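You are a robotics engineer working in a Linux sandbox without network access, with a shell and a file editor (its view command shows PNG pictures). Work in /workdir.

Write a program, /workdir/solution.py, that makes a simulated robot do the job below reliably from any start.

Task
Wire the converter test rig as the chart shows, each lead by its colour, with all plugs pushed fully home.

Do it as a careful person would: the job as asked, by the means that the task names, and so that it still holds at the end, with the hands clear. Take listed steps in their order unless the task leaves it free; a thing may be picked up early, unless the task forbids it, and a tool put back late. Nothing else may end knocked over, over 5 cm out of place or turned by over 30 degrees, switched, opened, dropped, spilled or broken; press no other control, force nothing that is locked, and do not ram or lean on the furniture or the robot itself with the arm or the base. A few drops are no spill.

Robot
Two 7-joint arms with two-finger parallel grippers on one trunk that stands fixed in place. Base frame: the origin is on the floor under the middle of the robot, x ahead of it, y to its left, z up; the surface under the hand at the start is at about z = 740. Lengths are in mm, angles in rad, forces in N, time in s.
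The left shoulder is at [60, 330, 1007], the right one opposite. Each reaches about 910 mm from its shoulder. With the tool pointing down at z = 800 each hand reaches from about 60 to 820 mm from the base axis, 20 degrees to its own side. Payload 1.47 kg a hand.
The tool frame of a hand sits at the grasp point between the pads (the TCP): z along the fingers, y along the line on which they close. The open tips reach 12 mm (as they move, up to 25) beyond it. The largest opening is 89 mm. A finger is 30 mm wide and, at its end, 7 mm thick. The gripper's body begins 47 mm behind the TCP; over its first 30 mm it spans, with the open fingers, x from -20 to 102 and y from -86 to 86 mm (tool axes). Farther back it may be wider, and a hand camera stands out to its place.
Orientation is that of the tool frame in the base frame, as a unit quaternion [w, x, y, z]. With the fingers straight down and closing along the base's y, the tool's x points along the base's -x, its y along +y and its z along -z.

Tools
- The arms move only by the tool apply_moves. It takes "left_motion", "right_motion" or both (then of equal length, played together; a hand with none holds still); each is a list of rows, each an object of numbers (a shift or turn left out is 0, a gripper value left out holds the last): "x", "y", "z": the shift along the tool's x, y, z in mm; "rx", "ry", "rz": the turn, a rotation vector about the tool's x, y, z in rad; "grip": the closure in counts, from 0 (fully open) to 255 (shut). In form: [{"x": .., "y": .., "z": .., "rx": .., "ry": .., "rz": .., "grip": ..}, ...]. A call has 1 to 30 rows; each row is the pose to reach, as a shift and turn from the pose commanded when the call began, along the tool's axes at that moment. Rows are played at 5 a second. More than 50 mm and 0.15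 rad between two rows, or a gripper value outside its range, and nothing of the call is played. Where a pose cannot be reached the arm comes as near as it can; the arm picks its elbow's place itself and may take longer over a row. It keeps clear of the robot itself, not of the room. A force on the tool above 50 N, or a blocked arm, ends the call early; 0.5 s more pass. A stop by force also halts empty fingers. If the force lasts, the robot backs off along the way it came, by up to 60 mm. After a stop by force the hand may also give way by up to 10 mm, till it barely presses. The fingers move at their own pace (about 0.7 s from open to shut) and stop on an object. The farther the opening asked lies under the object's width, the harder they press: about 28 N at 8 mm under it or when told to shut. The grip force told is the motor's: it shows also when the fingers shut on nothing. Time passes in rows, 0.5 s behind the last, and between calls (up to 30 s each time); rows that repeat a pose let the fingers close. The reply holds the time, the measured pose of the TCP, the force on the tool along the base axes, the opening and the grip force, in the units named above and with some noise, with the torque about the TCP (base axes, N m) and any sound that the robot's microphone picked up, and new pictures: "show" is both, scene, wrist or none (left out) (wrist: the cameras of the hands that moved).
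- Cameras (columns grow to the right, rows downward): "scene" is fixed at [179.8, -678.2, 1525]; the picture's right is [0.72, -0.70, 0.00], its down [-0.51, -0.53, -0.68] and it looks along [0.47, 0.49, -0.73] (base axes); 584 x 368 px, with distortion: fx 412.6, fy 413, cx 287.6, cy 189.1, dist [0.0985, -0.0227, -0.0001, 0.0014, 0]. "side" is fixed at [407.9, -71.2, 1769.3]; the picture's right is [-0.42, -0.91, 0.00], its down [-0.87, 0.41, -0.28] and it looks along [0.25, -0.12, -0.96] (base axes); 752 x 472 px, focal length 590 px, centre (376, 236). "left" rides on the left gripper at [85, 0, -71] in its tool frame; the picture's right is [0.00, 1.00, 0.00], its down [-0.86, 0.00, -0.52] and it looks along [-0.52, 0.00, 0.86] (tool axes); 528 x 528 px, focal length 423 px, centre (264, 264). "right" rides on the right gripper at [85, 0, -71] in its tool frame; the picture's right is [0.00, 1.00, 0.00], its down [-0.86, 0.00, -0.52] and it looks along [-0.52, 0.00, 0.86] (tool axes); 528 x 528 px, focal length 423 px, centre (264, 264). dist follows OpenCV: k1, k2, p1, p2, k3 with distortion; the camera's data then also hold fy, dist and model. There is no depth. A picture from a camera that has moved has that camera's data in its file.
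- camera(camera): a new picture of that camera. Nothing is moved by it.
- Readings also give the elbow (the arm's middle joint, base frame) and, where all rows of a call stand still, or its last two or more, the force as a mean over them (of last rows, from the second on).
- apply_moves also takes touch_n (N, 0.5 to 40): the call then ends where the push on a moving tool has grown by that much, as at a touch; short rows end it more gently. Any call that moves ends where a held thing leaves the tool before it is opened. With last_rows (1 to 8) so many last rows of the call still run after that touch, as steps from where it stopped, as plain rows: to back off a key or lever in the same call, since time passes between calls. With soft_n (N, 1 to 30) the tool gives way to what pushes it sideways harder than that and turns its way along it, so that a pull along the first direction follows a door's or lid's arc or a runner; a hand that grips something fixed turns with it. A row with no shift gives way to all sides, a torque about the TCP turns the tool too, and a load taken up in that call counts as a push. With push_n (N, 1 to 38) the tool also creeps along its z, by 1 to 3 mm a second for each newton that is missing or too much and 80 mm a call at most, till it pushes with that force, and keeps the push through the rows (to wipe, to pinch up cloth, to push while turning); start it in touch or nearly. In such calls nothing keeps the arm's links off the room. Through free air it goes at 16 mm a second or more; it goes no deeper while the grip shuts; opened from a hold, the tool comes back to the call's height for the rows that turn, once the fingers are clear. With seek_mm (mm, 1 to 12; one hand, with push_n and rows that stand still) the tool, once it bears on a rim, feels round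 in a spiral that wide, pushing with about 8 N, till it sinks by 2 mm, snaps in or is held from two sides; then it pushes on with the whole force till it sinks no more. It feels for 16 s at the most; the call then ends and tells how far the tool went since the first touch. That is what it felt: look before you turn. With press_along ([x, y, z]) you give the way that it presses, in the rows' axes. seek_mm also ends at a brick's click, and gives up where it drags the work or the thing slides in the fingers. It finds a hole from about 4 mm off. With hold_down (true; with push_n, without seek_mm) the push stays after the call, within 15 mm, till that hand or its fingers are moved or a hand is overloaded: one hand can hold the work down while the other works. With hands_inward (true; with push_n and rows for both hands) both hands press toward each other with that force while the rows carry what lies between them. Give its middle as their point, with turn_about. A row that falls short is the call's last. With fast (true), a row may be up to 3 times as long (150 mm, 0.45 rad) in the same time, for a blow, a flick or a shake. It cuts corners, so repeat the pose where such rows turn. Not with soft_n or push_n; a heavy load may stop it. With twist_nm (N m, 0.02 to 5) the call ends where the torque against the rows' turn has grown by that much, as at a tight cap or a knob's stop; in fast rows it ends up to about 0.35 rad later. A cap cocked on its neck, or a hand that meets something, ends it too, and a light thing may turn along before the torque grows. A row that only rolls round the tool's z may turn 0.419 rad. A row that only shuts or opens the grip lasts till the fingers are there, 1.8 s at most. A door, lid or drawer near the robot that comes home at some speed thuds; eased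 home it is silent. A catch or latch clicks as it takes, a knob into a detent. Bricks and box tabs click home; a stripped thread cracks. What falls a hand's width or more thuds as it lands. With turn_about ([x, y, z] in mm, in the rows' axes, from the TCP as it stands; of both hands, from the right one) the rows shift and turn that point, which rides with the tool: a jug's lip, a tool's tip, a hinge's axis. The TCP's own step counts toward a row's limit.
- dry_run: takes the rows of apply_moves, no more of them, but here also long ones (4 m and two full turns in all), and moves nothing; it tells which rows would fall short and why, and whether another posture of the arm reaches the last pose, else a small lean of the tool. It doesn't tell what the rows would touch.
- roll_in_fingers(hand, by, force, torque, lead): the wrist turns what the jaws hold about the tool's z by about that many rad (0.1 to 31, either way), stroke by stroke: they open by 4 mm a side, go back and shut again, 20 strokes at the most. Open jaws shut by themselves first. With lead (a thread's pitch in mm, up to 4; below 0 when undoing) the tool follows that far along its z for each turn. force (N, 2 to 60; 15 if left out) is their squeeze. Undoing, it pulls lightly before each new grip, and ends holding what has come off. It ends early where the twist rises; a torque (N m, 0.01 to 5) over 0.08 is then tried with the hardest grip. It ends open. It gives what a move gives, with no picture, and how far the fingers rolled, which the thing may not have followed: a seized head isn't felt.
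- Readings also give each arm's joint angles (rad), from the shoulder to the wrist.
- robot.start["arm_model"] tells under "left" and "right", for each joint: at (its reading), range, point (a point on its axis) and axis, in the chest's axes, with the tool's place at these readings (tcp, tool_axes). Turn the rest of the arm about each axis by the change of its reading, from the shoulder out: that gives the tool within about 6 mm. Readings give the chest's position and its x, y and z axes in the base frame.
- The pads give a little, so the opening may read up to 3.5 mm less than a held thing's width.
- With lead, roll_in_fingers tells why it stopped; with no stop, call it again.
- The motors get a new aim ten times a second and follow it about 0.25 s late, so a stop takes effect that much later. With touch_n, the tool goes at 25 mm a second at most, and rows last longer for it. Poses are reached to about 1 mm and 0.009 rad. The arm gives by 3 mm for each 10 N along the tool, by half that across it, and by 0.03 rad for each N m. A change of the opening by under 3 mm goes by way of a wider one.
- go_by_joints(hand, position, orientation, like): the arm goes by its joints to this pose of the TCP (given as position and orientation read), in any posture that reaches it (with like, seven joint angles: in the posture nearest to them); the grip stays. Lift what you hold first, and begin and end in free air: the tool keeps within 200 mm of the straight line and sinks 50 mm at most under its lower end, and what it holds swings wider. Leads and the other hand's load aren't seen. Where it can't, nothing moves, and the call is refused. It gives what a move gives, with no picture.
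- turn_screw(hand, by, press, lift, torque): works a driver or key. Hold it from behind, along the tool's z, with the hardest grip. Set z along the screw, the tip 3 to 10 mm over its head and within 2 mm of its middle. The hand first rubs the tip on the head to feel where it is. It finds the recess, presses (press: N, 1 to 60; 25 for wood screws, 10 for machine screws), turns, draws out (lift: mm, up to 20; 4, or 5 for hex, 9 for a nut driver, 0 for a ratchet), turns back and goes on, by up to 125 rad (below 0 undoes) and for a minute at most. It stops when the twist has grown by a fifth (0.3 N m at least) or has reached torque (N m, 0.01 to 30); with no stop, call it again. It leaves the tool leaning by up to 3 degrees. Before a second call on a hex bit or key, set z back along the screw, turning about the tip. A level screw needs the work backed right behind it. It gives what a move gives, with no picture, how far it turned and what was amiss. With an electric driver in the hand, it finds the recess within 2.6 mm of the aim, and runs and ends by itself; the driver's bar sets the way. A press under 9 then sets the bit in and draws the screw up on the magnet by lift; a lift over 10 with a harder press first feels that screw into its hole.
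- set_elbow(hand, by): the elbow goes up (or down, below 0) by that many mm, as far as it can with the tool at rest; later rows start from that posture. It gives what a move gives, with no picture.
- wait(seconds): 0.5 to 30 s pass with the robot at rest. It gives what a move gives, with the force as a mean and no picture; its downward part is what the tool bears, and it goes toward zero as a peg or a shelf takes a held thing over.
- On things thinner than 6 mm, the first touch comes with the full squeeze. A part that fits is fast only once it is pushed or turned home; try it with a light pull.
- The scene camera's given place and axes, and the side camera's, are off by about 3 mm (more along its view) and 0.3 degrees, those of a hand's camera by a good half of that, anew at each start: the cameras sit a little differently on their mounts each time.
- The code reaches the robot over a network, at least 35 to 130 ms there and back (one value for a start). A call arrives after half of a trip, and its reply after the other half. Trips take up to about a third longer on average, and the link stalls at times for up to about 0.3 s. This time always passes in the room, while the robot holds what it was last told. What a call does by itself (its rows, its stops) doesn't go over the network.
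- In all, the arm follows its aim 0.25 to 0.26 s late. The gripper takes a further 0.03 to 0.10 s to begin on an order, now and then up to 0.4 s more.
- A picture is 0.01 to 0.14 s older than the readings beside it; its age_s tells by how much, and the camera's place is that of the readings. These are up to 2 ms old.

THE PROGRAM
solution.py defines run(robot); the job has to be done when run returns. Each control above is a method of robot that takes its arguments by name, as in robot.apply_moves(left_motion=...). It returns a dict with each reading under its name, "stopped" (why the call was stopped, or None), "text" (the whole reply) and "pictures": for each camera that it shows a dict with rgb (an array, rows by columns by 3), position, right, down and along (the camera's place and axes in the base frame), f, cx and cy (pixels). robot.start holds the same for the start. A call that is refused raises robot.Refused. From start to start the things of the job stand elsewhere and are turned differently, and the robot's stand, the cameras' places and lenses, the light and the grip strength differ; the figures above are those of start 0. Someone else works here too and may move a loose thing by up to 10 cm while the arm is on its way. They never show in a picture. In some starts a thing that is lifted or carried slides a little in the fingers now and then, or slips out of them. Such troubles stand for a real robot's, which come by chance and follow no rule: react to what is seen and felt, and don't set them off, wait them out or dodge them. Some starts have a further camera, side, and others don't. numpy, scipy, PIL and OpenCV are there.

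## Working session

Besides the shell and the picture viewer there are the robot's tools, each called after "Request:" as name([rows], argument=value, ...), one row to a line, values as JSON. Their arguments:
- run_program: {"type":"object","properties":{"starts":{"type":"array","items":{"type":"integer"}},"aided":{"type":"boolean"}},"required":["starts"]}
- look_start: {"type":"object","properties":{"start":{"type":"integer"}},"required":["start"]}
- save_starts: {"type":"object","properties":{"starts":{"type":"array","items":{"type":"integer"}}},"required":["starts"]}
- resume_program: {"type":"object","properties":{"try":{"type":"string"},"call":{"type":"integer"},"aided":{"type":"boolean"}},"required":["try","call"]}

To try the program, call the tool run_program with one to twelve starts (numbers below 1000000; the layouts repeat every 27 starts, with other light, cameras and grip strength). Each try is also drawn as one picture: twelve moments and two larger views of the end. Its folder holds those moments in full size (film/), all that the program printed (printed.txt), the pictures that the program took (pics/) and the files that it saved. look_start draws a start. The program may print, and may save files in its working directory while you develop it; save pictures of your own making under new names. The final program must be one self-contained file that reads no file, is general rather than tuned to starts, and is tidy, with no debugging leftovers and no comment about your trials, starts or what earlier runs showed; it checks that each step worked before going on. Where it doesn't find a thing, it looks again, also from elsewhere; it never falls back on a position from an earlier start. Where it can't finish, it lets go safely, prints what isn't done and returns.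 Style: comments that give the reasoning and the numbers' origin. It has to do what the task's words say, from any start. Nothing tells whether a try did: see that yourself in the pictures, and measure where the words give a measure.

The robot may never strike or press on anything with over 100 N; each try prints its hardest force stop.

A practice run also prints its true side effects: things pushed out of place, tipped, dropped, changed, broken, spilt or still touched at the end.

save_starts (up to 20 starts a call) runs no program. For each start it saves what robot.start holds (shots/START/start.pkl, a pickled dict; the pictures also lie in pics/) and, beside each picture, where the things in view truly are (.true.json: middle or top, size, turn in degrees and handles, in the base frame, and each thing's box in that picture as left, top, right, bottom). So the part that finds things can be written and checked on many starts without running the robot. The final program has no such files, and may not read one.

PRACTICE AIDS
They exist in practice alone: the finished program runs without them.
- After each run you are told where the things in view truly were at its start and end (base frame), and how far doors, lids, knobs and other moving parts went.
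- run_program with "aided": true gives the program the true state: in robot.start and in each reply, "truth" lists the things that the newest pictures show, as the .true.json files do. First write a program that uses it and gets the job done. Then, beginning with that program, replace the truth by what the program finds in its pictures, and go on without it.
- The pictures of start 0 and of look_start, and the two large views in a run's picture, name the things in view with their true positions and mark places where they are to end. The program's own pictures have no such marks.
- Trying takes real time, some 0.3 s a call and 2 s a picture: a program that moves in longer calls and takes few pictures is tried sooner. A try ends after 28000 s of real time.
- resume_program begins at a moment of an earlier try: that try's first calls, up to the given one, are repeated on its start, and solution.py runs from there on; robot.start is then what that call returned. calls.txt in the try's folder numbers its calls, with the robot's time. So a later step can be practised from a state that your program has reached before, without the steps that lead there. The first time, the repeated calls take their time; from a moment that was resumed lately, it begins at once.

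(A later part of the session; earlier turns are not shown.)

```bash
cd /workdir && cat src/b_vision.py src/b2_held.py
```

```text
# ---------------------------------------------------------------------------
# Seeing
# ---------------------------------------------------------------------------
class View:
    """One picture and its camera.  For a hand camera, opening is that of the
    fingers, and mount the correction of its place (3 mm, 3 rad; camera axes)."""

    def __init__(self, picture, camera, opening=None, mount=None):
        self.camera, self.opening = camera, opening
        self.rgb = np.asarray(picture["rgb"], np.float32)
        self.focal = np.array([picture["f"], picture.get("fy", picture["f"])], float)
        self.centre = np.array([picture["cx"], picture["cy"]], float) - 0.5  # pixel middles
        self.dist = picture.get("dist")
        self.told_place = np.array(picture["position"], float)
        self.told_axes = np.array([picture["right"], picture["down"], picture["along"]], float)
        self.remount(np.zeros(6) if mount is None else mount)
        self.white = np.full(3, 135.0, np.float32)
        self.maps = {}

    def remount(self, mount):
        self.place = self.told_place + self.told_axes.T @ mount[:3]
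        self.axes = turn(mount[3:]) @ self.told_axes

    def tool_pose(self):
        """Pose of the hand that carries this camera."""
        axes = self.told_axes.T @ CAMERA_AXES
        return self.told_place - axes @ CAMERA_PLACE, axes

    def project(self, points):
        local = (np.asarray(points, float) - self.place) @ self.axes.T
        depth = local[..., 2:]
        xy = local[..., :2] / np.maximum(depth, 1.0)
        if self.dist is not None:
            k1, k2, p1, p2, k3 = self.dist
            x, y = np.clip(xy[..., 0], -1.2, 1.2), np.clip(xy[..., 1], -1.2, 1.2)
            r = x * x + y * y
            xy = np.stack([x * k + 2 * p1 * x * y + p2 * (r + 2 * x * x),
                           y * k + p1 * (r + 2 * y * y) + 2 * p2 * x * y], -1)
        return np.where(depth > 1.0, xy * self.focal + self.centre, -1e4)

    def ray(self, pixel):
        """Direction of a pixel; for the hand cameras, which do not distort."""
        return unit(np.append((np.asarray(pixel) - self.centre) / self.focal, 1.0) @ self.axes)

    def sample(self, image, points, outside=0.0):
        return sample_pixels(image, self.project(points), outside)

    def balance(self, rig, fallback):
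        """Take white from the board; returns it for pictures that show no board."""
        x, y = np.meshgrid(np.arange(-195, 150, 8.0), np.arange(-385, 390, 8.0))
        points = rig.to_base(np.stack([x, y, np.zeros_like(x)], -1).reshape(-1, 3))
        points = points[(rig.distance(points, skip=("table", "board")) > 15) & ~rig.hides(self.place, points)]
        points = points[self.sample(self.clear(), points) > 0.9]
        self.white = fallback
        if len(points) > 80:
            colours = self.sample(self.rgb, points)
            level = colours.sum(1)
            self.white = np.median(colours[level >= np.percentile(level, 35)], axis=0)
        self.maps = {"clear": self.clear()}
        return self.white

    def readable(self, colour, rig):
        """Like clear, but also 0 on the part of the rig that has this colour itself."""
        if colour not in CAMOUFLAGE:
            return self.clear()
        if (colour, "readable") not in self.maps:
            mask = self.clear().copy()
            pixels = self.project(rig.to_base(box_corners(*CAMOUFLAGE[colour])))
            if pixels.min() > -1e4:
                cv2.fillConvexPoly(mask, cv2.convexHull(np.round(pixels).astype(np.int32)), 0.0)
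            self.maps[colour, "readable"] = np.maximum(mask, self.clear() * (self.likeness(colour) < 0.5))
        return self.maps[colour, "readable"]

    def clear(self):
        """1 where the room shows, 0 where this hand's own fingers do."""
        if "clear" not in self.maps:
            mask = np.ones(self.rgb.shape[:2], np.float32)
            if self.opening is not None:
                place, axes = self.tool_pose()
                for box in finger_boxes(self.opening):
                    pixels = self.project(place + box_corners(*box) @ axes.T)
                    cv2.fillConvexPoly(mask, cv2.convexHull(np.round(pixels).astype(np.int32)), 0.0)
                mask = cv2.erode(mask, np.ones((7, 7), np.uint8))
            self.maps["clear"] = mask
        return self.maps["clear"]

    def likeness(self, colour):
        """How much each pixel looks like that plastic or like a brass pin, 0 to 1."""
        if colour not in self.maps:
            rgb = cv2.GaussianBlur(self.rgb, (0, 0), 0.6) / self.white
            level = np.maximum(rgb.max(2), 0.12)
            hue = rgb / level[..., None]
            if colour == "black":
                # Black plastic has 0.3 to 0.45 of the board's brightness, a shadow 0.55 or more.
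                value = ramp(level, 0.68, 0.40) * ramp(np.ptp(rgb, axis=2) / level, 0.42, 0.25)
            elif colour == "brass":
                value = ramp(hue[..., 0] - hue[..., 2], 0.1, 0.45) * ramp(hue[..., 1], 0.45, 0.65)
            else:
                # Mixed with grey, a hue moves along a line; far from the line it is another one.
                line = np.array(HUES[colour], np.float32) - 1
                share = (hue - 1) @ line / (line @ line)
                aside = np.linalg.norm(hue - 1 - share[..., None] * line, axis=2)
                value = ramp(share, 0.3, 0.8) * ramp(aside, 0.26, 0.14)
            self.maps[colour] = value.astype(np.float32)
        return self.maps[colour]


def sample_pixels(image, pixels, outside=0.0):
    """Bilinear samples of an image at an array of (column, row) of any shape."""
    flat = np.clip(pixels, -1e4, 1e4).astype(np.float32).reshape(-1, 2)
    count, width = len(flat), 4096  # remap takes no side over 32767
    grid = np.zeros((count // width + 1, min(width, count + 1), 2), np.float32)
    grid.reshape(-1, 2)[:count] = flat
    values = cv2.remap(image, grid, None, cv2.INTER_LINEAR, borderValue=(outside,) * 3)
    return values.reshape((-1,) + image.shape[2:])[:count].reshape(pixels.shape[:-1] + image.shape[2:])


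def finger_boxes(opening):
    """Pads, their backing and the links of both fingers, as boxes in the tool frame."""
    half = opening / 2
    end = PAD_END - 13.0 * (opening / 89.0) ** 3  # the linkage draws the tips back as it opens
    boxes = [((-PAD_HALF, half, end - 39), (PAD_HALF, half + 7, end)),
             ((-9, half + 7, end - 39), (9, half + 13, end - 9)),
             ((-14, half + 1, -47), (14, half + 16, end - 39)),
             ((-8, half + 14, -47), (8, half + 30, end - 50)),
             ((-8, half + 28, -66), (8, 58 + 0.3 * opening, end - 60))]
    return boxes + [((a[0], -b[1], a[2]), (b[0], -a[1], b[2])) for a, b in boxes]


def find_rig_roughly(views):
    """Best match of the row of coloured modules in the pictures, as (score, Rig)."""
    cell, reach = 4.0, 232.0
    x, y = np.meshgrid(np.arange(200, 1150, cell), np.arange(-900, 600, cell), indexing="ij")
    plane = np.stack([x, y, np.full_like(x, BOARD_HEIGHT + 50)], -1)  # about the modules' tops
    local = np.stack(np.meshgrid(*[np.arange(-reach, reach + 1, cell)] * 2, indexing="ij"), -1)
    # Warmth (log of red over blue) and brightness against the board's; a colour
    # cast only adds a constant to these, which the correlation ignores.
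    looks = {"plinth": (0.3, -0.3), "supply": (0.15, 0.45), "ammeter": (1.35, 0.2),
             "converter": (-0.2, 0.25), "load": (0.0, 0.2), "resistor": (0.1, -0.25)}
    best = (0.0, None)
    for view in views:
        seen = view.sample(view.clear(), plane) > 0.9
        log = np.log(view.sample(cv2.GaussianBlur(view.rgb, (0, 0), 1.0), plane) + 8)
        picture = np.dstack([log[..., 0] - log[..., 2], log[..., 1]])
        if not seen.any():
            continue
        picture[~seen] = np.median(picture[seen], axis=0)

        def match(yaw):
            u = local @ turn(UP * np.radians(yaw))[:2, :2] + (36, 0)
            inside = ((np.abs(u[..., 0] - 36) < 100) & (np.abs(u[..., 1]) < 210)).astype(np.float32)
            template = np.zeros(u.shape, np.float32)
            for name, look in looks.items():
                low, high = SOLIDS[name]
                template[((u > low[:2]) & (u < high[:2])).all(-1)] = look
            template[(np.abs(u - (58, 53)) < (21, 30)).all(-1)] = looks["supply"]  # the dial
            score = 0.0
            for k, weight in enumerate((0.7, 0.3)):
                t = (template[..., k] - template[..., k][inside > 0].mean()) * inside
                mean = cv2.filter2D(picture[..., k], -1, inside / inside.sum())
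                spread = cv2.filter2D(picture[..., k] ** 2, -1, inside / inside.sum()) - mean ** 2
                score += weight * cv2.filter2D(picture[..., k], -1, t) / np.sqrt(
                    (np.maximum(spread, 0) + 0.01) * inside.sum() * (t * t).sum())
            i = np.unravel_index(score.argmax(), score.shape)
            middle = np.array([x[i], y[i], BOARD_HEIGHT])
            return float(score[i]), Rig(middle - 36 * heading(yaw), yaw)

        # The rig faces the robot, give or take a generous angle.
        rough = max((match(yaw) for yaw in range(-48, 49, 12)), key=lambda m: m[0])
        found = max((match(rough[1].yaw + d) for d in range(-6, 7, 2)), key=lambda m: m[0])
        best = max(best, found, key=lambda m: m[0])
    return best


def ring_map(view, rig, name, reach):
    """Likeness to a socket's ring round its expected place, on a 0.5 mm grid."""
    span = np.arange(-reach - 12, reach + 12.1, 0.5)
    grid = np.stack([*np.meshgrid(span, span, indexing="ij"), np.zeros((len(span),) * 2)], -1)
    points = rig.to_base(grid + SOCKETS[name])
    green = np.log(view.sample(view.rgb, points)[..., 1] + 10)  # red and black are both dark in green
    r = np.hypot(*np.meshgrid(*[np.arange(-12, 12.1, 0.5)] * 2))
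    dark = (r < 2.3) | ((r > RING_INNER) & (r < RING_OUTER))
    score = cv2.matchTemplate(green, cv2.GaussianBlur(1 - dark.astype(np.float32), (0, 0), 1.0), cv2.TM_CCOEFF_NORMED)
    return score * (view.sample(view.clear(), points[24:-24, 24:-24]) > 0.9)


def align_rings(view, rig, reach=30):
    """Shift and turn a rough rig until its rings match the picture: (rings matched, Rig)."""
    maps = {name: cv2.dilate(ring_map(view, rig, name, reach + 25), np.ones((5, 5))) for name in SOCKETS}
    size, best = 4 * reach + 1, (-1.0, 0, rig)
    for yaw in np.arange(-7, 7.1, 0.5):
        layers = []
        for name, place in SOCKETS.items():
            i, j = np.round(50 + 2 * (turn(UP * np.radians(yaw)) @ place - place)[:2]).astype(int)
            layers.append(maps[name][i:i + size, j:j + size])
        total = np.sum(np.maximum(np.array(layers) - 0.3, 0), axis=0)
        i, j = np.unravel_index(total.argmax(), total.shape)
        if total[i, j] > best[0]:
            best = (total[i, j], sum(layer[i, j] > 0.55 for layer in layers),
                    Rig(rig.to_base([i / 2 - reach, j / 2 - reach, 0]), rig.yaw + yaw))
    return best[1:]


def find_ring(view, rig, name, reach=4):
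    """Middle of a socket's ring on its panel, or None.  Each spoke measures the
    ring's radius on its own, so a cable or finger across it does no harm."""
    score = ring_map(view, rig, name, reach)
    if score.max() < 0.35:
        return None
    i, j = np.unravel_index(score.argmax(), score.shape)
    middle = rig.to_base(np.add(SOCKETS[name], (i / 2 - reach, j / 2 - reach, 0)))
    spokes = heading(np.arange(0, 360, 7.5))
    offsets, band = np.arange(-1.5, 1.51, 0.05), (RING_INNER + RING_OUTER) / 2
    green = np.log(view.rgb[..., 1] + 10)

    def along(radius):
        return view.sample(green, middle + spokes[:, None] * (radius + offsets)[:, None])

    # A spoke's ring lies where the inner edge falls and the outer edge rises together.
    fall = along(RING_INNER - 0.5) - along(RING_INNER + 0.5)
    rise = along(RING_OUTER + 0.5) - along(RING_OUTER - 0.5)
    contrast = np.sqrt(np.maximum(fall, 0) * np.maximum(rise, 0))
    weight = np.maximum(contrast - 0.7 * contrast.max(1, keepdims=True), 0) + 1e-9
    found = (weight * offsets).sum(1) / weight.sum(1)
    usable = (contrast.max(1) > 0.2) & (view.sample(view.clear(), middle + band * spokes) > 0.9)
    good, shift = usable, np.zeros(2)
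    for limit in (0.8, 0.4, 0.3):
        if good.sum() < 24:  # half of the ring
            return None
        shift = np.linalg.lstsq(spokes[good, :2], found[good], rcond=None)[0]
        good = usable & (np.abs(spokes[:, :2] @ shift - found) < limit)
    return middle + np.append(shift, 0) if good.sum() >= 24 else None


# Probes of a plug as (map, wanted, [(along, aside), ...]): coloured body and
# tail with nothing of that colour beside them, a brass pin that ends, a cable.
PROBES = (
    ("colour", 1, [(s, t) for s in (-15.5, -10, -4, 2, 8.5) for t in (-4, 0, 4)]),
    ("colour", 0, [(s, 8.5) for s in (-15, -9, -3, 3, 9)]),
    ("colour", 0, [(s, -8.5) for s in (-15, -9, -3, 3, 9)]),
    ("colour", 0, [(s, t) for s in (14.5, 18, 22) for t in (-4.5, 4.5)]),
    ("brass", 1, [(s, 0) for s in (15, 17.5, 20, 22.5, 25)]),
    ("either", 0, [(s, t) for s in (31, 34) for t in (-1.5, 0, 1.5)]),
    ("colour", 1, [(s, 0) for s in (-20, -23, -26, -29, -32)]),
    ("colour", 0, [(s, t) for s in (-22, -26) for t in (-5.5, 5.5)]),
)
PROBE_WEIGHTS = np.array([3.0, 1.0, 1.0, 1.0, 1.0, 0.7, 0.7, 0.7])
PROBE_POINTS = np.array([p for _, _, group in PROBES for p in group], float)
PROBE_ENDS = np.cumsum([0] + [len(group) for _, _, group in PROBES])


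def plug_scores(views, colour, rig, middles, axes):
    """How well each of many poses fits the pictures, 0 to 1: a weighted geometric
    mean of the probe groups, so that one that fails outright spoils the fit."""
    total = np.zeros(len(middles))
    for view in views:
        aside = unit(np.cross(axes, middles - view.place))
        pixels = view.project(middles[:, None] + PROBE_POINTS[:, :1] * axes[:, None]
                              + PROBE_POINTS[:, 1:] * aside[:, None])
        values = {"colour": sample_pixels(view.likeness(colour), pixels),
                  "brass": sample_pixels(view.likeness("brass"), pixels)}
        values["either"] = np.maximum(values["colour"], values["brass"])
        clear = sample_pixels(view.readable(colour, rig), pixels)
        for k, (kind, wanted, _) in enumerate(PROBES):
            part = slice(PROBE_ENDS[k], PROBE_ENDS[k + 1])
            agree = values[kind][:, part] if wanted else 1 - values[kind][:, part]
            agree = agree * clear[:, part] + 0.4 * (1 - clear[:, part])  # unseen counts as doubtful
            total += PROBE_WEIGHTS[k] * np.log(0.1 + 0.9 * agree.mean(1))
    return np.exp(total / (PROBE_WEIGHTS.sum() * len(views)))


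def thick_spots(view, colour, rig):
    """Middles of the patches of a colour that are thicker than a cable, as (pixel, radius)."""
    mask = ((view.likeness(colour) > 0.5) & (view.readable(colour, rig) > 0.5)).astype(np.uint8)
    depth = cv2.distanceTransform(mask, cv2.DIST_L2, 5)
    ridge = (depth > 3.0) & (depth >= 0.85 * cv2.dilate(depth, np.ones((25, 25), np.uint8)))
    count, labels, _, middles = cv2.connectedComponentsWithStats(ridge.astype(np.uint8))
    return [(middles[k], depth[labels == k].max()) for k in range(1, count)]


def climb(views, colour, rig, plug, flat):
    """Local search for the best pose near a guess.  flat keeps it lying on the board."""
    random = np.random.default_rng(0)
    for spread in (3.0, 2.0, 1.2, 0.7, 0.4):
        middles = plug.middle + random.normal(0, spread, (400, 3))
        axes = plug.axis + random.normal(0, spread * 0.05, (400, 3))
        middles[0], axes[0] = plug.middle, plug.axis
        if flat:
            middles[:, 2], axes[:, 2] = rig.origin[2] + BODY_RADIUS, 0.0
        scores = plug_scores(views, colour, rig, middles, unit(axes))
        best = np.argsort(scores)[-8:]
        plug = Plug(middles[best].mean(0), unit(axes)[best].mean(0), scores.max())
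    return plug


def find_plugs(views, colour, rig):
    """Loose plugs of a colour, best first.  One picture finds only those that lie
    flat on the board; two or more find them at any height and slope."""
    flat = len(views) == 1
    heights = np.array([BODY_RADIUS] if flat else np.r_[6:30:4, 30:100:5], float)
    directions = np.concatenate([heading(np.arange(0, 360, 15.0), rise)
                                 for rise in ((0,) if flat else (-60, -40, -20, 0, 20))])
    guesses = []
    for view in views:
        for pixel, radius in thick_spots(view, colour, rig):
            ray = view.ray(pixel)
            if ray[2] > -0.2:
                continue
            ranges = (rig.origin[2] + heights - view.place[2]) / ray[2]
            points = view.place + ranges[:, None] * ray
            size = radius * ranges * (ray @ view.axes[2]) / view.focal[0] / BODY_RADIUS
            keep = (size > 0.6) & (size < 1.7) & (rig.distance(points) > 2) & ~rig.hides(view.place, points)
            keep &= box_distance(rig.to_rig(points), *SOLIDS["board"]) < 110
            for other in views:
                keep &= other.sample(other.likeness(colour), points) > 0.3
            if keep.any():
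                axes = np.tile(directions, (keep.sum(), 1))
                middles = np.repeat(points[keep], len(directions), 0) - (SHOULDER + BODY_END) / 2 * axes
                scores = plug_scores(views, colour, rig, middles, axes)
                guesses += [Plug(middles[k], axes[k], scores[k]) for k in np.argsort(scores)[-2:]]
    guesses = sorted((g for g in guesses if g.score > 0.35), key=lambda g: -g.score)[:10]
    plugs = []
    for plug in sorted((climb(views, colour, rig, g, flat) for g in guesses), key=lambda g: -g.score):
        apart = [np.linalg.norm(plug.spine()[2:8, None] - p.spine()[2:8], axis=2).min() for p in plugs]
        if plug.score > 0.7 and min(apart, default=99) > 8:  # two bodies cannot overlap
            plugs.append(plug)
    return plugs


def outline(view, plug):
    """Points on a plug's silhouette as (along, aside, across, is pin): aside is
    square to the line of sight, across is square to that and to the axis."""
    points = []
    for side in (-1, 1):
        points += [(s, side * BODY_RADIUS, 0, 0) for s in np.linspace(BODY_END + 2, SHOULDER - 2, 9)]
        points += [(s, side * np.interp(s, (TAIL_END, BODY_END), TAIL_RADII[::-1]), 0, 0) for s in (-23, -25)]
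        points += [(s, side * PIN_RADIUS, 0, 1) for s in (17, 19, 21, 23, 25)]
        facing = np.sign(plug.axis @ (plug.middle - view.place))
        for aside in (3.2, 3.8, 4.4, 5.0):
            points.append((SHOULDER, side * aside, -facing * np.sqrt(BODY_RADIUS ** 2 - aside ** 2), 0))
        for aside in (4.8, 5.3):
            points.append((BODY_END, side * aside, facing * np.sqrt(BODY_RADIUS ** 2 - aside ** 2), 0))
    return np.array(points, float)


def outline_pixels(view, plug, points):
    sight = unit(plug.middle - view.place)
    aside = unit(np.cross(plug.axis, sight))
    across = np.cross(aside, plug.axis)  # leads away from the camera
    return view.project(plug.middle + points[:, :3] @ np.array([plug.axis, aside, across]))


def refine_plug(views, colour, plug):
    """Fit the silhouette to the edges in two or more pictures, to a fraction of a mm."""
    for reach in (1.6, 1.0, 0.7):
        edges = []
        for view in views:
            points = outline(view, plug)
            pixels = outline_pixels(view, plug, points)
            rim = points[:, 2] != 0
            # Outward is sideways along the flanks and along the axis at the rims.
            nudge = np.where(rim[:, None], np.outer(np.sign(points[:, 0]), (1, 0, 0, 0)),
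                             np.outer(np.sign(points[:, 1]), (0, 1, 0, 0)))
            normals = unit(outline_pixels(view, plug, points + nudge) - pixels)
            scale = view.focal[0] / ((plug.middle - view.place) @ view.axes[2])
            offsets = np.linspace(-reach, reach, 21) * scale
            lines = pixels[:, None] + offsets[:, None] * normals[:, None]
            step = normals[:, None] * max(1.0, 0.4 * scale)
            drops = [sample_pixels(image, lines - step) - sample_pixels(image, lines + step)
                     for image in (view.likeness(colour), view.likeness("brass"))]
            drop = np.where(points[:, 3:] > 0, drops[1], drops[0])
            weight = np.maximum(drop - 0.6 * drop.max(1, keepdims=True), 0) + 1e-9
            good = (drop.max(1) > 0.2) & (sample_pixels(view.clear(), pixels) > 0.9)
            found = pixels + normals * ((weight * offsets).sum(1) / weight.sum(1))[:, None]
            edges.append((view, points[good], found[good], normals[good]))
        start = plug

        def posed(x):
            return Plug(start.middle + x[:3], start.axis + x[3:6] / 20, start.score)

        def misfit(x):
            # x[6] lets the whole outline swell, which blur and shadow make it do.
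            errors = [((outline_pixels(view, posed(x), points) - found) * normals).sum(1) + x[6]
                      for view, points, found, normals in edges]
            return np.concatenate(errors + [0.15 * x])

        plug = posed(least_squares(misfit, np.zeros(7), loss="soft_l1", f_scale=0.5).x)
    return plug



def landmarks(view, plug):
    """Parts of a plug's outline as seen from behind, each as (pixels, normals): the
    shoulder's rim, the back with its tail, the end of the pin, the body's flanks."""
    sight = unit(plug.middle - view.place)
    aside = unit(np.cross(plug.axis, sight))
    nearer = np.cross(plug.axis, aside)

    def arc(along, radius, angles, first=nearer):
        cos, sin, _ = heading(np.ravel(angles)).T[..., None]
        return plug.at(along) + radius * (cos * first + sin * aside), cos * aside - sin * first

    def flanks(alongs, radii):
        points = plug.middle + np.outer(alongs, plug.axis)
        sides = [points + side * np.outer(np.broadcast_to(radii, len(alongs)), aside) for side in (-1, 1)]
        return np.vstack(sides), np.vstack([np.gradient(side, axis=0) for side in sides])

    both, tail = np.array([[-1], [1]]), (-26, -24.5, -23)
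    parts = ([arc(SHOULDER, BODY_RADIUS, np.arange(-60, 61, 7.5))],
             [arc(BODY_END, BODY_RADIUS, np.arange(-45, 46, 15.0)), arc(BODY_END, BODY_RADIUS, both * (115, 125, 135)),
              arc(TAIL_END, TAIL_RADII[1], both * (90, 105, 120, 130)),
              flanks(tail, np.interp(tail, (TAIL_END, BODY_END), TAIL_RADII[::-1]))],
             [arc(PIN_BALL, PIN_RADIUS, np.arange(-75, 76, 15.0), np.cross(sight, aside)),
              flanks((24, 25, 26), PIN_RADIUS)],
             [flanks(np.linspace(BODY_END + 2, SHOULDER - 2, 8), BODY_RADIUS)])
    found = []
    for part in parts:
        points, tangents = (np.vstack(column) for column in zip(*part))
        pixels = view.project(points)
        found.append((pixels, unit(view.project(points + 0.1 * unit(tangents)) - pixels)[:, ::-1] * (1, -1)))
    return found


def edge_fit(view, pixels, normals, shifts):
    """How well a curve lies on edges at each of some shifts, 0 to 1.  Edges serve
    where colour does not: between the pads, and yellow on the yellow ammeter."""
    if "slopes" not in view.maps:
        image = cv2.GaussianBlur(np.log(view.rgb + 20), (0, 0), 0.7)
        view.maps["slopes"] = [cv2.Sobel(image, cv2.CV_32F, *order) / 8 for order in ((1, 0), (0, 1))]
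    across, down = (sample_pixels(slope, pixels + shifts[:, None]) for slope in view.maps["slopes"])
    normal = np.linalg.norm(across * normals[:, :1] + down * normals[:, 1:], axis=2)
    tangent = np.linalg.norm(across * normals[:, 1:] - down * normals[:, :1], axis=2)
    strength = np.maximum(normal - tangent, 0)
    return (strength / (strength + 0.08)).mean(1)


def pixel_grid(columns, rows, step):
    return np.stack(np.meshgrid(np.arange(-columns, columns + step / 2, step),
                                np.arange(-rows, rows + step / 2, step)), -1).reshape(-1, 2)


def fit_held(views, held, doubt):
    """Where a plug last known as `held`, give or take doubt mm, lies in the fingers:
    (plug, pixels of rim, back and tip).  Print behind the pin can pass for the pin,
    so over the rig it takes several pictures: only the plug stays put in them."""
    view = views[0]
    place, axes = view.tool_pose()
    grid, expected = pixel_grid(5, 24, 0.25), np.zeros(2)
    marks, fits = [], []
    for k, (pixels, normals) in enumerate(landmarks(view, held.moved(place, axes))[:3]):
        shifts = grid + expected
        if k == 2:  # the pin shows only beyond the rim, and by 30 px at the most
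            beyond = (pixels.mean(0) + shifts - marks[0])[:, 1]
            shifts = shifts[(beyond > 3) & (beyond < 30)]
        fit = np.min([edge_fit(v, pixels, normals, shifts) for v in views], axis=0)
        best = np.argmax(fit - 0.005 * np.linalg.norm((shifts - expected) * (2, 1), axis=1))
        marks.append(pixels.mean(0) + shifts[best])
        fits.append(fit[best])
        if k == 0:
            expected = shifts[best]
    if min(fits[:2]) < 0.35:
        raise Trouble("no plug shows between the fingers")
    weights = np.array([3.0, 1.0, 3.0 * (fits[2] > 0.35)])[:, None]  # the back is good to 1 px, the others to a third

    def posed(x):
        return Plug(held.middle + x[:3], held.axis + x[3:] / 15)

    def misfit(x):
        now = [pixels.mean(0) for pixels, _ in landmarks(view, posed(x).moved(place, axes))[:3]]
        return np.append(weights * np.subtract(now, marks), x / doubt)

    return posed(least_squares(misfit, np.zeros(6), loss="soft_l1").x), np.array(marks)


def standing_height(view, colour, socket):
    """How far a plug's shoulder stands above a socket's panel, or None if none stands there."""
    shifts, best = pixel_grid(2, 1, 0.5), (0.0, 0.0)  # the camera's pose is good to a pixel or two
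    for height in np.arange(-2, PIN_LENGTH, 0.5):
        rim, back, _, flanks = (edge_fit(view, *part, shifts) for part in landmarks(view, standing_plug(socket, height)))
        best = max(best, ((0.3 * rim + 0.45 * back + 0.25 * flanks).max(), height))
    fit, height = best
    body = standing_plug(socket, height).spine()[2:7]
    view.debug = fit, view.sample(view.likeness(colour), body).mean()
    return height if fit > 0.42 and view.sample(view.likeness(colour), body).mean() > 0.3 else None
```

```bash
cd /workdir && cat src/c_hand.py
```

```text
# ---------------------------------------------------------------------------
# Moving
# ---------------------------------------------------------------------------
class Arm:
    """The arm's kinematics.  Left to itself the robot lets the elbow roll down when
    the hand lies level, until the forearm rests on the table.  So postures are
    worked out here and long moves are made by the joints."""

    # Balls round forearm and wrist as (back along the forearm, along the wrist's
    # hinge, radius).  The wrist hangs in a bracket on one side of its hinge.
    BALLS = np.array([(0, 25, 45), (0, 0, 45), (0, -50, 42), (60, -50, 38), (120, -25, 40),
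                      (180, 0, 45), (260, 0, 55)], float)

    def __init__(self, start, side):
        model = start["arm_model"][side]
        chest, origin = np.array(start["chest axes"], float).T, np.array(start["chest position"], float)
        self.at = np.array(model["at"])
        self.low, self.high = np.array(model["range"], float).T
        self.low[3] = 0.55  # the elbow is straight at 0.4, where the arm can no longer give
        self.points = np.array(model["point"]) @ chest.T + origin
        self.lines = unit(np.array(model["axis"]) @ chest.T)
        self.skews = np.cross(np.eye(3), self.lines[:, None])
        self.tcp = chest @ model["tcp"] + origin
        self.tool = Rotation.from_matrix(chest @ np.array(model["tool_axes"]).T).as_matrix()
        self.shoulder = self.points[0]
        self.sign = np.sign(self.lines[0, 2])  # the left arm counts its lengthwise joints the other way

    def forward(self, angles):
        """For rows of joint angles: the TCP, the tool's axes and the balls' middles."""
        change = (np.atleast_2d(angles) - self.at)[..., None, None]
        turns = np.eye(3) + np.sin(change) * self.skews + (1 - np.cos(change)) * (self.skews @ self.skews)
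        axes, shift = np.eye(3), np.zeros(3)
        for k, point in enumerate(self.points):
            if k == 5:
                wrist, forearm, hinge = axes @ point + shift, self.sign * axes @ self.lines[4], axes @ self.lines[5]
            shift = shift + (axes @ (point - turns[:, k] @ point)[..., None])[..., 0]
            axes = axes @ turns[:, k]
        balls = wrist[:, None] - self.BALLS[:, :1] * forearm[:, None] + self.BALLS[:, 1:2] * hinge[:, None]
        return axes @ self.tcp + shift, axes @ self.tool, balls

    def settle(self, angles, misfit, rounds):
        """Damped Gauss-Newton on misfit(angles, tcp, tool, balls), shy of the joints' ends."""
        for _ in range(rounds):
            trial = angles + np.vstack([np.zeros(7), 1e-5 * np.eye(7)])
            over = np.maximum(trial - self.high + 0.2, 0) + np.maximum(self.low + 0.2 - trial, 0)
            errors = np.hstack(misfit(trial, *self.forward(trial)) + [8 * over])
            jacobian = (errors[1:] - errors[0]) / 1e-5
            step = np.linalg.solve(jacobian @ jacobian.T + 0.5 * np.eye(7), -jacobian @ errors[0])
            angles = angles + step * min(1.0, 0.4 / max(np.abs(step).max(), 1e-9))
            if np.abs(step).max() < 2e-3:
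                break
        return angles, errors[0] @ errors[0]

    def postures(self, place, axes):
        """The elbow-up postures for a pose, one for each flip of the wrist, as (strain, angles)."""
        def misfit(angles, tcp, tool, balls):
            low = np.maximum(BOARD_HEIGHT + 25 + self.BALLS[:, 2] - balls[..., 2], 0)
            return [(tcp - place) / 4, 30 * np.cross(tool, axes, axis=-2).sum(-1),
                    angles[:, [2, 4]] * (1.0, 0.25), low / 40]

        # Begin with the arm upright, facing the wrist, and the last three angles exact.
        facing = np.radians(bearing(place - 250 * axes[:, 2] - self.shoulder))
        angles = np.array([self.sign * facing, 0.5, 0, 2.0, 0, 0, 0])
        rest = self.forward(angles)[1][0].T @ axes
        first, last = np.arctan2(rest[1, 2], rest[0, 2]), np.arctan2(rest[2, 1], -rest[2, 0])
        found = []
        for flip in (0, 1):
            angles[5] = (2 * flip - 1) * np.arccos(np.clip(rest[2, 2], -1, 1))
            angles[[4, 6]] = np.radians(wrap(self.sign * np.degrees([first, last]) + 180 * flip))
            posture, strain = self.settle(angles, misfit, 40)
            tcp, tool, _ = self.forward(posture)
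            if (np.linalg.norm(tcp[0] - place) < 1 and np.linalg.norm(turn_between(tool[0], axes)) < 0.01
                    and (posture > self.low + 0.08).all() and (posture < self.high - 0.08).all() and strain < 3):
                found.append((strain, posture))
        return sorted(found, key=lambda f: f[0])

    def solve(self, place, axes, like=None):
        """The easiest posture for a pose, or the one nearest to `like`; None if out of reach."""
        found = self.postures(place, axes)
        if like is not None:
            found.sort(key=lambda f: f[0] + np.linalg.norm(f[1] - like))
        return found[0][1] if found else None

    def bend(self, angles, about, point):
        """The least change of a posture that brings the tool point `about` to a point."""
        return self.settle(angles, lambda trial, tcp, tool, _: [(tcp + tool @ about - point) / 20, trial - angles], 8)[0]

    def stages(self, first, last, about, slack):
        """Postures from first to last, enough of them to keep the tool point `about`
        within slack of a straight line when the joints turn evenly in between."""
        tcp, tool, _ = self.forward([first, last])
        a, b = tcp + tool @ about
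        for count in range(1, 6):
            shares = np.arange(1, count) / count
            postures = [first] + [self.bend(first + t * (last - first), about, a + t * (b - a)) for t in shares] + [last]
            tcp, tool, _ = self.forward(in_between(postures))
            points = tcp + tool @ about - a
            along = np.clip(points @ unit(b - a), 0, np.linalg.norm(b - a))
            if np.linalg.norm(points - along[:, None] * unit(b - a), axis=1).max() < slack:
                break
        return postures[1:]


def in_between(postures):
    """Postures no more than 0.06 rad apart along a chain of them."""
    return np.vstack([np.linspace(a, b, int(np.abs(b - a).max() / 0.06) + 2) for a, b in zip(postures, postures[1:])])


class Hand:
    """One hand, moved in base coordinates.

    Rows count from the commanded pose, which is not reported, and each call ends
    about 0.5 mm off it at random.  So the commanded pose is carried along here
    and only drawn gently towards the readings."""

    def __init__(self, job, side):
        self.job, self.robot, self.side = job, job.robot, side
        self.arm = Arm(job.robot.start, side)
        self.place, self.axes = self.measured()

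    def reading(self, name):
        return self.job.readings[f"{self.side}_{name}"]

    def measured(self):
        w, x, y, z = self.reading("orientation")
        return np.array(self.reading("position"), float), Rotation.from_quat([x, y, z, w]).as_matrix()

    def angles(self):
        return np.array(self.reading("joint angles"), float)

    def note(self, reply, place, axes):
        """Take in the reply to a move; True if the hand arrived."""
        self.job.readings = reply
        self.place, self.axes = self.measured()
        shift, twist = self.place - place, turn_between(axes, self.axes)
        arrived = not reply["stopped"] and np.linalg.norm(shift) < 5 and np.linalg.norm(twist) < 0.04
        if arrived:
            self.place, self.axes = place + 0.3 * shift, axes @ turn(0.3 * twist)
        return arrived

    def play(self, place, axes, step, opening=None, still=0, **options):
        """One call along a straight line, step mm to a row; True if the hand arrived."""
        shift, twist = self.axes.T @ (place - self.place), turn_between(self.axes, axes)
        count = int(np.clip(np.ceil(max(np.linalg.norm(shift) / step, np.linalg.norm(twist) / 0.1)), 1, 30 - still))
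        rows = [dict(zip(("x", "y", "z", "rx", "ry", "rz"), map(float, np.append(shift, twist) * min(k / count, 1))))
                for k in range(1, count + still + 1)]
        if opening is not None:
            for row in rows:
                row["grip"] = int(round(255 * (1 - opening / 89.0)))
        return self.note(self.robot.apply_moves(**{f"{self.side}_motion": rows}, **options), place, axes)

    def stuck(self):
        return Trouble(f"the {self.side} hand did not arrive: {self.job.readings['stopped'] or 'it fell short'}")

    def move(self, place, axes=None, step=30.0, opening=None):
        """A short straight move through free air."""
        axes = self.axes if axes is None else axes
        for _ in range(2):  # after a push the commanded pose can lie some mm from where it was thought to
            if self.play(place, axes, step, opening):
                return
            if self.job.readings["stopped"]:
                break
        raise self.stuck()

    def feel(self, shift, force, step=1.5):
        """Creep along shift until the push has grown by force; True at a touch."""
        self.play(self.place + shift, self.axes, step, touch_n=force)
        return bool(self.job.readings["stopped"])

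    def open_to(self, opening):
        self.play(self.place, self.axes, 1.0, opening, still=1)
        return self.reading("width")

    def glide(self, postures):
        """Go by the joints through some postures."""
        for angles in postures:
            (place,), (axes,), _ = self.arm.forward(angles)
            x, y, z, w = Rotation.from_matrix(axes).as_quat()
            try:
                reply = self.robot.go_by_joints(hand=self.side, position=place.tolist(),
                                                orientation=[float(v) for v in (w, x, y, z)], like=angles.tolist())
            except self.robot.Refused as refusal:
                raise Trouble(f"the {self.side} arm refused a move: {refusal}") from None
            if not self.note(reply, place, axes):
                raise self.stuck()


def hand_points(opening):
    """Points about 12 mm apart on the outside of the hand: (pads, all the rest)."""
    def skin(low, high):
        sides = [np.linspace(a, b, int(np.ceil((b - a) / 12)) + 1) for a, b in zip(low, high)]
        points = np.array(np.meshgrid(*sides)).reshape(3, -1).T
        return points[box_distance(points, low, high) > -1e-6]

    boxes = finger_boxes(opening)
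    pads, rest = boxes[::5], [b for k, b in enumerate(boxes) if k % 5] + list(HAND_BOXES)
    return np.vstack([skin(*b) for b in pads]), np.vstack([skin(*b) for b in rest])


def hand_distance(place, axes, opening, points):
    """Distance from the hand to the nearest of some points in the room."""
    if not len(points):
        return np.inf
    local = (points - place) @ axes
    return min(box_distance(local, *box).min() for box in finger_boxes(opening) + list(HAND_BOXES))


def held_plug(lean, bite):
    """The plug in the tool frame when its pin leans from -x towards the fingers'
    direction by lean and its axis lies `bite` inside the pads' outermost corner.
    The shoulder stands 3.5 mm proud of the pads, so that it meets the panel first."""
    sin, cos = np.sin(np.radians(lean)), np.cos(np.radians(lean))
    axis, outward = np.array([-cos, 0, sin]), np.array([sin, 0, cos])
    along = PAD_HALF * cos + PAD_END * max(sin, 0) + 3.5 - SHOULDER
    return Plug(along * axis + (PAD_HALF * abs(sin) + PAD_END * cos - bite) * outward, axis)


def pose_for(held, middle, axis, across):
    """Tool pose that puts a held plug at middle and along axis, with the fingers
    closing as nearly as possible along `across`."""
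    def frame(a, b):
        b = unit(b - a * (a @ b))
        return np.column_stack([a, b, np.cross(a, b)])

    axes = frame(axis, across) @ frame(held.axis, np.array([0.0, 1.0, 0.0])).T
    return middle - axes @ held.middle, axes


def upright_pose(held, tip, yaw):
    """Tool pose with the plug upright, its tip at `tip`, the fingers pointing towards yaw."""
    return pose_for(held, tip + PIN_TIP * UP, -UP, heading(yaw - 90))
```

```bash
cd /workdir && cat src/d_job.py
```

```text
# ---------------------------------------------------------------------------
# The job
# ---------------------------------------------------------------------------
WIRING = {"yellow": ("AMMETER COM", "CONVERTER IN +"), "green": ("LOAD 1", "CONVERTER OUT +"),
          "black": ("SUPPLY -", "CONVERTER IN -"), "red": ("SUPPLY +", "AMMETER A"),
          "blue": ("LOAD 2", "CONVERTER OUT -")}
PICK_OPENING, RELEASE_OPENING = 26.0, 24.0
CRUISE = 215.0
PADS, HULL = hand_points(PICK_OPENING)


class Grasp:
    def __init__(self, hand, held, place, axes, lean, cost):
        self.hand, self.held, self.place, self.axes, self.lean, self.cost = hand, held, place, axes, lean, cost


class Job:
    def __init__(self, robot):
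        self.robot, self.readings = robot, robot.start
        self.hands = {side: Hand(self, side) for side in ("left", "right")}
        self.rig = None
        self.mounts = {side: np.zeros(6) for side in self.hands}
        self.whites = {side: np.full(3, 135.0, np.float32) for side in self.hands}
        self.sightings = []
        self.calibrated = set()
        self.plugged = {}
        self.loose = {colour: [] for colour in WIRING}
        self.active = None

    # --- looking ---
    def snap(self, hand):
        picture = self.robot.camera(camera=hand.side)["pictures"][hand.side]
        view = View(picture, hand.side, hand.reading("width"), self.mounts[hand.side])
        if self.rig:
            self.whites[hand.side] = view.balance(self.rig, self.whites[hand.side])
        return view

    def learn(self, view):
        found = {}
        for name in SOCKETS:
            if name not in self.plugged:
                middle = find_ring(view, self.rig, name)
                if middle is not None:
                    found[name] = middle
        if found:
            self.sightings.append((view, np.array([SOCKETS[n] for n in found], float), view.project(list(found.values()))))
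            self.adjust()
        return found

    def adjust(self):
        def misfit(x):
            rig, errors = Rig(x[:3], x[3]), []
            for view, sockets, pixels in self.sightings:
                view.remount(x[4:10] if view.camera == "left" else x[10:])
                errors.append((view.project(rig.to_base(sockets)) - pixels).ravel() / 0.4)
            spread = np.tile([1.8] * 3 + [0.003] * 3, 2)
            return np.concatenate(errors + [x[4:] / spread, [(x[2] - BOARD_HEIGHT) / 10]])

        start = np.r_[self.rig.origin, self.rig.yaw, self.mounts["left"], self.mounts["right"]]
        x = least_squares(misfit, start, loss="soft_l1", x_scale=[1, 1, 1, 0.3] + [1, 1, 1, 0.003, 0.003, 0.003] * 2).x
        self.misfit = np.sqrt(np.mean(misfit(x) ** 2)) * 0.4
        self.rig, self.mounts = Rig(x[:3], x[3]), {"left": x[4:10], "right": x[10:]}

    def standing_points(self):
        points = [self.rig.socket(name) + h * UP for name in self.plugged for h in range(0, 45, 6)]
        return np.array(points).reshape(-1, 3)

    def clearance(self, place, axes, opening=PICK_OPENING):
        return min(self.rig.distance(place + HULL @ axes.T).min(),
                   hand_distance(place, axes, opening, self.standing_points()) - BODY_RADIUS)

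    def arm_clearance(self, arm, postures):
        return (self.rig.distance(arm.forward(postures)[2]) - arm.BALLS[:, 2]).min()

    def room_along(self, hand, postures, held=None):
        postures = in_between([hand.angles()] + postures)
        room = [self.arm_clearance(hand.arm, postures) + 5]
        for place, axes in zip(*hand.arm.forward(postures)[:2]):
            room += [self.clearance(place, axes), self.rig.distance(place + PADS @ axes.T).min()]
            if held:
                spine = held.moved(place, axes).spine()
                room.append(self.rig.distance(spine).min() - BODY_RADIUS)
                room.append(np.linalg.norm(spine[:, None] - self.standing_points(), axis=2).min(initial=99) - 2 * BODY_RADIUS)
        return min(room)

    def route(self, hand, last, held=None, then=()):
        """Postures up to `last` and on through `then`: straight if that is free, else over an arch."""
        arm, first = hand.arm, hand.angles()
        about = held.middle if held else np.zeros(3)
        tcp, tool, _ = arm.forward([first, last])
        ends = tcp + tool @ about
        wanted = min(15.0, self.room_along(hand, [first], held) - 2)
        best = (-np.inf, None)
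        for level in ends[:, 2].min() + np.array([0, 40, 80, 130, 190]):
            corners = [first] + [arm.bend(q, about, np.append(p[:2], level))
                                 for q, p in zip((first, last), ends) if p[2] < level - 5] + [last]
            postures = [q for a, b in zip(corners, corners[1:]) for q in arm.stages(a, b, about, 15 if held else 40)]
            postures += list(then)
            best = max(best, (self.room_along(hand, postures, held), postures), key=lambda r: r[0])
            if best[0] >= wanted:
                break
        return best

    def park(self, hand):
        place = hand.arm.shoulder + (340, np.sign(hand.arm.shoulder[1]) * 130, 30)
        posture = hand.arm.solve(place, attitude(bearing(place - hand.arm.shoulder), 0))
        hand.glide(self.route(hand, posture)[1] if self.rig else [posture])

    def travel(self, hand, place, axes, opening):
        if self.active not in (None, hand):
            self.park(self.active)
        self.active = hand
        posture = hand.arm.solve(place, axes)
        if posture is None:
            raise Trouble(f"the {hand.side} hand does not reach {np.round(place)}")
        room, postures = self.route(hand, posture)
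        if room < 3:
            raise Trouble(f"the {hand.side} hand has no free way to {np.round(place)}")
        hand.glide(postures)
        if abs(hand.reading("width") - opening) > 3:
            hand.open_to(opening)

    def look(self, hand, target, distance=300.0, aside=0.0, tilts=(20, 31, 45, 60), swing=0.0):
        yaw = bearing(target - hand.arm.shoulder) + swing
        for tilt in tilts:
            axes = attitude(yaw, tilt)
            sight = unit(axes @ (CAMERA_AXES[2] - 0.1 * CAMERA_AXES[1]))
            place = target - distance * sight - axes @ CAMERA_PLACE + aside * axes[:, 1]
            place[2] = max(place[2], BOARD_HEIGHT + 170)
            if hand.arm.solve(place, axes) is not None:
                self.travel(hand, place, axes, 89.0)
                return self.snap(hand)
        raise Trouble(f"the {hand.side} hand cannot look at {np.round(target)}")

    def locate_rig(self):
        fixed = [View(self.robot.camera(camera=name)["pictures"][name], name)
                 for name in self.robot.start["pictures"] if name not in self.hands]
        score, rough = find_rig_roughly(fixed)
        self.rig = rough
        hand = self.hands["right"]
        view = self.look(hand, rough.to_base((25, 0, 50)), 340, tilts=(31, 45, 60))
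        count, rig = align_rings(view, rough)
        print("rough", round(score, 2), rough.origin, rough.yaw, count, rig.origin, rig.yaw)
        self.rig = rig
        self.whites[hand.side] = view.balance(rig, self.whites[hand.side])
        self.learn(view)

    def calibrate(self, hand):
        if hand.side in self.calibrated:
            return
        y = 100 if hand.side == "left" else -50
        for target, distance, tilts, swing in (((0, y, 50), 200, (70,), 20), ((0, y + 50, 50), 250, (31, 45, 60), -60),
                                               ((0, y, 50), 250, (20, 31, 45, 60), 60)):
            try:
                found = self.learn(self.look(hand, self.rig.to_base(target), distance, tilts=tilts, swing=swing))
                print("calib", len(found), self.rig.origin, round(self.rig.yaw, 2), self.mounts[hand.side] * [1, 1, 1, 1e3, 1e3, 1e3], round(self.misfit, 2))
            except Trouble as trouble:
                print(trouble)
        self.calibrated.add(hand.side)

    def nearest_hand(self, point):
        return min(self.hands.values(), key=lambda hand: np.linalg.norm(point - hand.arm.shoulder))

    def survey(self):
        for y in (-300, 0, 300):
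            target = self.rig.to_base((-70, y, 0))
            view = self.look(self.nearest_hand(target), target, 380, tilts=(31, 45, 60))
            self.learn(view)
            for colour in WIRING:
                for plug in find_plugs([view], colour, self.rig):
                    if plug.score > 0.88 and all(np.linalg.norm(plug.middle - p.middle) > 15 for p in self.loose[colour]):
                        self.loose[colour].append(plug)
        print("survey", {c: len(p) for c, p in self.loose.items()})

    def loose_among(self, plugs):
        return [p for p in plugs if all(np.linalg.norm(p.middle - self.rig.socket(n) - SHOULDER * UP) > 15 for n in self.plugged)]

    def inspect(self, colour, target):
        hand = self.nearest_hand(target)
        if self.active and np.linalg.norm(target - self.active.arm.shoulder) < 700:
            hand = self.active
        self.calibrate(hand)
        views = [self.look(hand, target, 300, aside) for aside in (-45, 45)]
        return [refine_plug(views, colour, p) for p in self.loose_among(find_plugs(views, colour, self.rig)) if p.score > 0.8]

    # --- planning ---
    def insertions(self, hand, held, name):
        options = []
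        socket = self.rig.socket(name)
        for yaw in range(-50, 51, 10):
            place, axes = upright_pose(held, socket - PIN_LENGTH * UP, self.rig.yaw + yaw)
            room = self.clearance(place, axes)
            if room > 4 and hand.arm.solve(place + 90 * UP, axes) is not None:
                for strain, posture in hand.arm.postures(place, axes):
                    under = self.arm_clearance(hand.arm, posture)
                    if under > 10:
                        options.append((max(0, 12 - room) + max(0, 20 - under) / 4 + abs(yaw) / 20 + 4 * strain,
                                        self.rig.yaw + yaw, posture))
        return sorted(options, key=lambda o: o[0])

    def grasps(self, plug, hands, leans, others):
        spines = np.array([p.spine() for p in others]).reshape(-1, 3)
        for lean, cost in leans:
            for roll in (0, -20, 20):
                held = held_plug(lean, 5.3)
                across = turn(plug.axis * np.radians(roll)) @ heading(bearing(-plug.axis) - 90)
                place, axes = pose_for(held, plug.middle, plug.axis, across)
                room = self.clearance(place, axes)
                if room < 3 or self.rig.distance(place + PADS @ axes.T).min() < -1.5:
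                    continue
                crowd = max(0, 3 + BODY_RADIUS - hand_distance(place, axes, PICK_OPENING, spines))
                for hand in hands:
                    if all(hand.arm.solve(place + h * UP, axes) is not None for h in (0, 80)):
                        yield Grasp(hand, held, place, axes, lean,
                                    cost + abs(roll) / 5 + max(0, 8 - room) + 2 * crowd + (hand is not self.active))

    def plan(self, plug, name, hands):
        others = [p for plugs in self.loose.values() for p in plugs if np.linalg.norm(p.middle - plug.middle) > 10]
        plans, known = [], {}
        for grasp in self.grasps(plug, hands, ((15, 0), (20, 2), (10, 1)), others):
            key = grasp.hand, grasp.lean
            if key not in known:
                known[key] = self.insertions(grasp.hand, grasp.held, name)
            if known[key]:
                plans.append((grasp.cost + known[key][0][0], grasp))
        if not plans:
            raise Trouble("no plan")
        return min(plans, key=lambda p: p[0])[1]

    # --- doing ---
    def study(self, grasp, colour, plug):
        hand, views = grasp.hand, []
        self.calibrate(hand)
        aside = 38 * heading(bearing(grasp.axes[:, 1]))
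        self.travel(hand, grasp.place + 70 * UP + aside, grasp.axes, PICK_OPENING)
        views.append(self.snap(hand))
        hand.move(grasp.place + 70 * UP - aside, step=40)
        views.append(self.snap(hand))
        plugs = self.loose_among(find_plugs(views, colour, self.rig))
        plug = min(plugs, key=lambda p: np.linalg.norm(p.middle - plug.middle))
        plug = refine_plug(views, colour, plug)
        print("   study", np.round(self.rig.to_rig(plug.middle), 2), round(bearing(plug.axis) - self.rig.yaw, 1), round(np.degrees(np.arcsin(plug.axis[2])), 1), round(plug.score, 2))
        return plug

    def pick(self, grasp, colour, plug):
        hand = grasp.hand
        hand.move(grasp.place + 22 * UP, grasp.axes)
        hand.feel(-17 * UP, 3, step=5)
        gap = self.rig.distance(grasp.place + PADS @ grasp.axes.T).min()
        if gap < 2:
            touched = hand.feel(-9 * UP, 3)
            print("   touch", touched, hand.measured()[0] - grasp.place, round(gap, 1))
            hand.move(np.append(grasp.place[:2], hand.place[2] + 0.7), grasp.axes)
        else:
            hand.feel(-5 * UP, 3)
        width = hand.open_to(0)
        held = plug.seen_from(*hand.measured())
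        print("   width", width, "held", held.middle, round(np.degrees(np.arcsin(held.axis[2])), 1), "planned", grasp.held.middle)
        held = Plug(held.middle * (1, 0, 1), held.axis * (1, 0, 1))
        self.snap(hand)
        hand.move(hand.place + 40 * UP, step=15)
        self.snap(hand)
        return held

    def carry(self, hand, held, name):
        socket, plans = self.rig.socket(name), []
        for cost, yaw, posture in self.insertions(hand, held, name)[:6]:
            for height, back in ((35, 60 + SOCKETS[name][0]), (35, 35 + SOCKETS[name][0]), (80, 20)):
                way = [hand.arm.solve(*upright_pose(held, socket + h * UP - b * heading(yaw), yaw), like=posture)
                       for h, b in ((height, back), (35, 0))]
                if all(q is not None and np.abs(q - posture).max() < 1 for q in way):
                    room, postures = self.route(hand, way[0], held, way[1:])
                    if room > 5:
                        plans.append((cost + max(0, 12 - room) + np.abs(posture - hand.angles()).max(), yaw, postures, room))
                        break
        cost, yaw, postures, room = min(plans, key=lambda p: p[0])
        print("   carry", hand.side, round(cost, 1), "yaw", round(yaw - self.rig.yaw), len(postures), "room", round(room), postures[-1])
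        hand.glide(postures)
        return yaw

    def insert(self, hand, held, name, yaw):
        view = self.snap(hand)
        ring = find_ring(view, self.rig, name)
        socket = self.rig.socket(name)
        print("   ring", None if ring is None else ring - socket, "width", hand.reading("width"))
        tip = held.at(PIN_TIP)

        def where():
            place, axes = hand.measured()
            return place + axes @ tip - socket
        hand.move(*upright_pose(held, socket + 4 * UP, yaw), step=15)
        self.snap(hand)
        touched = hand.feel(-8 * UP, 3)
        print("   touch", touched, where())
        self.snap(hand)
        if where()[2] < -2:
            touched = hand.feel(-34 * UP, 18, step=2)
            print("   push", touched, where(), self.readings.get("heard"), hand.reading("ft_force"))
        self.snap(hand)
        hand.open_to(RELEASE_OPENING)
        back = hand.place - 45 * hand.axes[:, 2]
        hand.move(back, step=15)
        self.snap(hand)
        hand.move(back - (30 + SOCKETS[name][0]) * heading(yaw) + 30 * UP, step=20)

    def wire(self, colour, name):
        socket = self.rig.socket(name)
        if colour in self.plugged.values():
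            self.loose[colour] = self.inspect(colour, self.loose[colour][0].middle)[:1]
        plugs = self.loose[colour]
        print(colour, name, [(self.rig.to_rig(p.middle), round(bearing(p.axis) - self.rig.yaw), round(p.axis[2], 2), round(p.score, 2)) for p in plugs])
        plug = min(plugs, key=lambda p: np.linalg.norm(p.middle - socket))
        self.loose[colour].remove(plug)
        grasp = self.plan(plug, name, self.hands.values())
        plug = self.study(grasp, colour, plug)
        grasp = self.plan(plug, name, [grasp.hand])
        held = self.pick(grasp, colour, plug)
        yaw = self.carry(grasp.hand, held, name)
        self.insert(grasp.hand, held, name, yaw)
        self.plugged[name] = colour

    def do(self):
        for hand in self.hands.values():
            self.park(hand)
        self.locate_rig()
        self.calibrate(self.hands["right"])
        self.survey()
        for colour, names in WIRING.items():
            for name in names:
                self.wire(colour, name)
        self.look(self.hands["right"], self.rig.to_base((0, 0, 50)), 380, tilts=(60,))
        self.park(self.active)


def run(robot):
    Job(robot).do()
```

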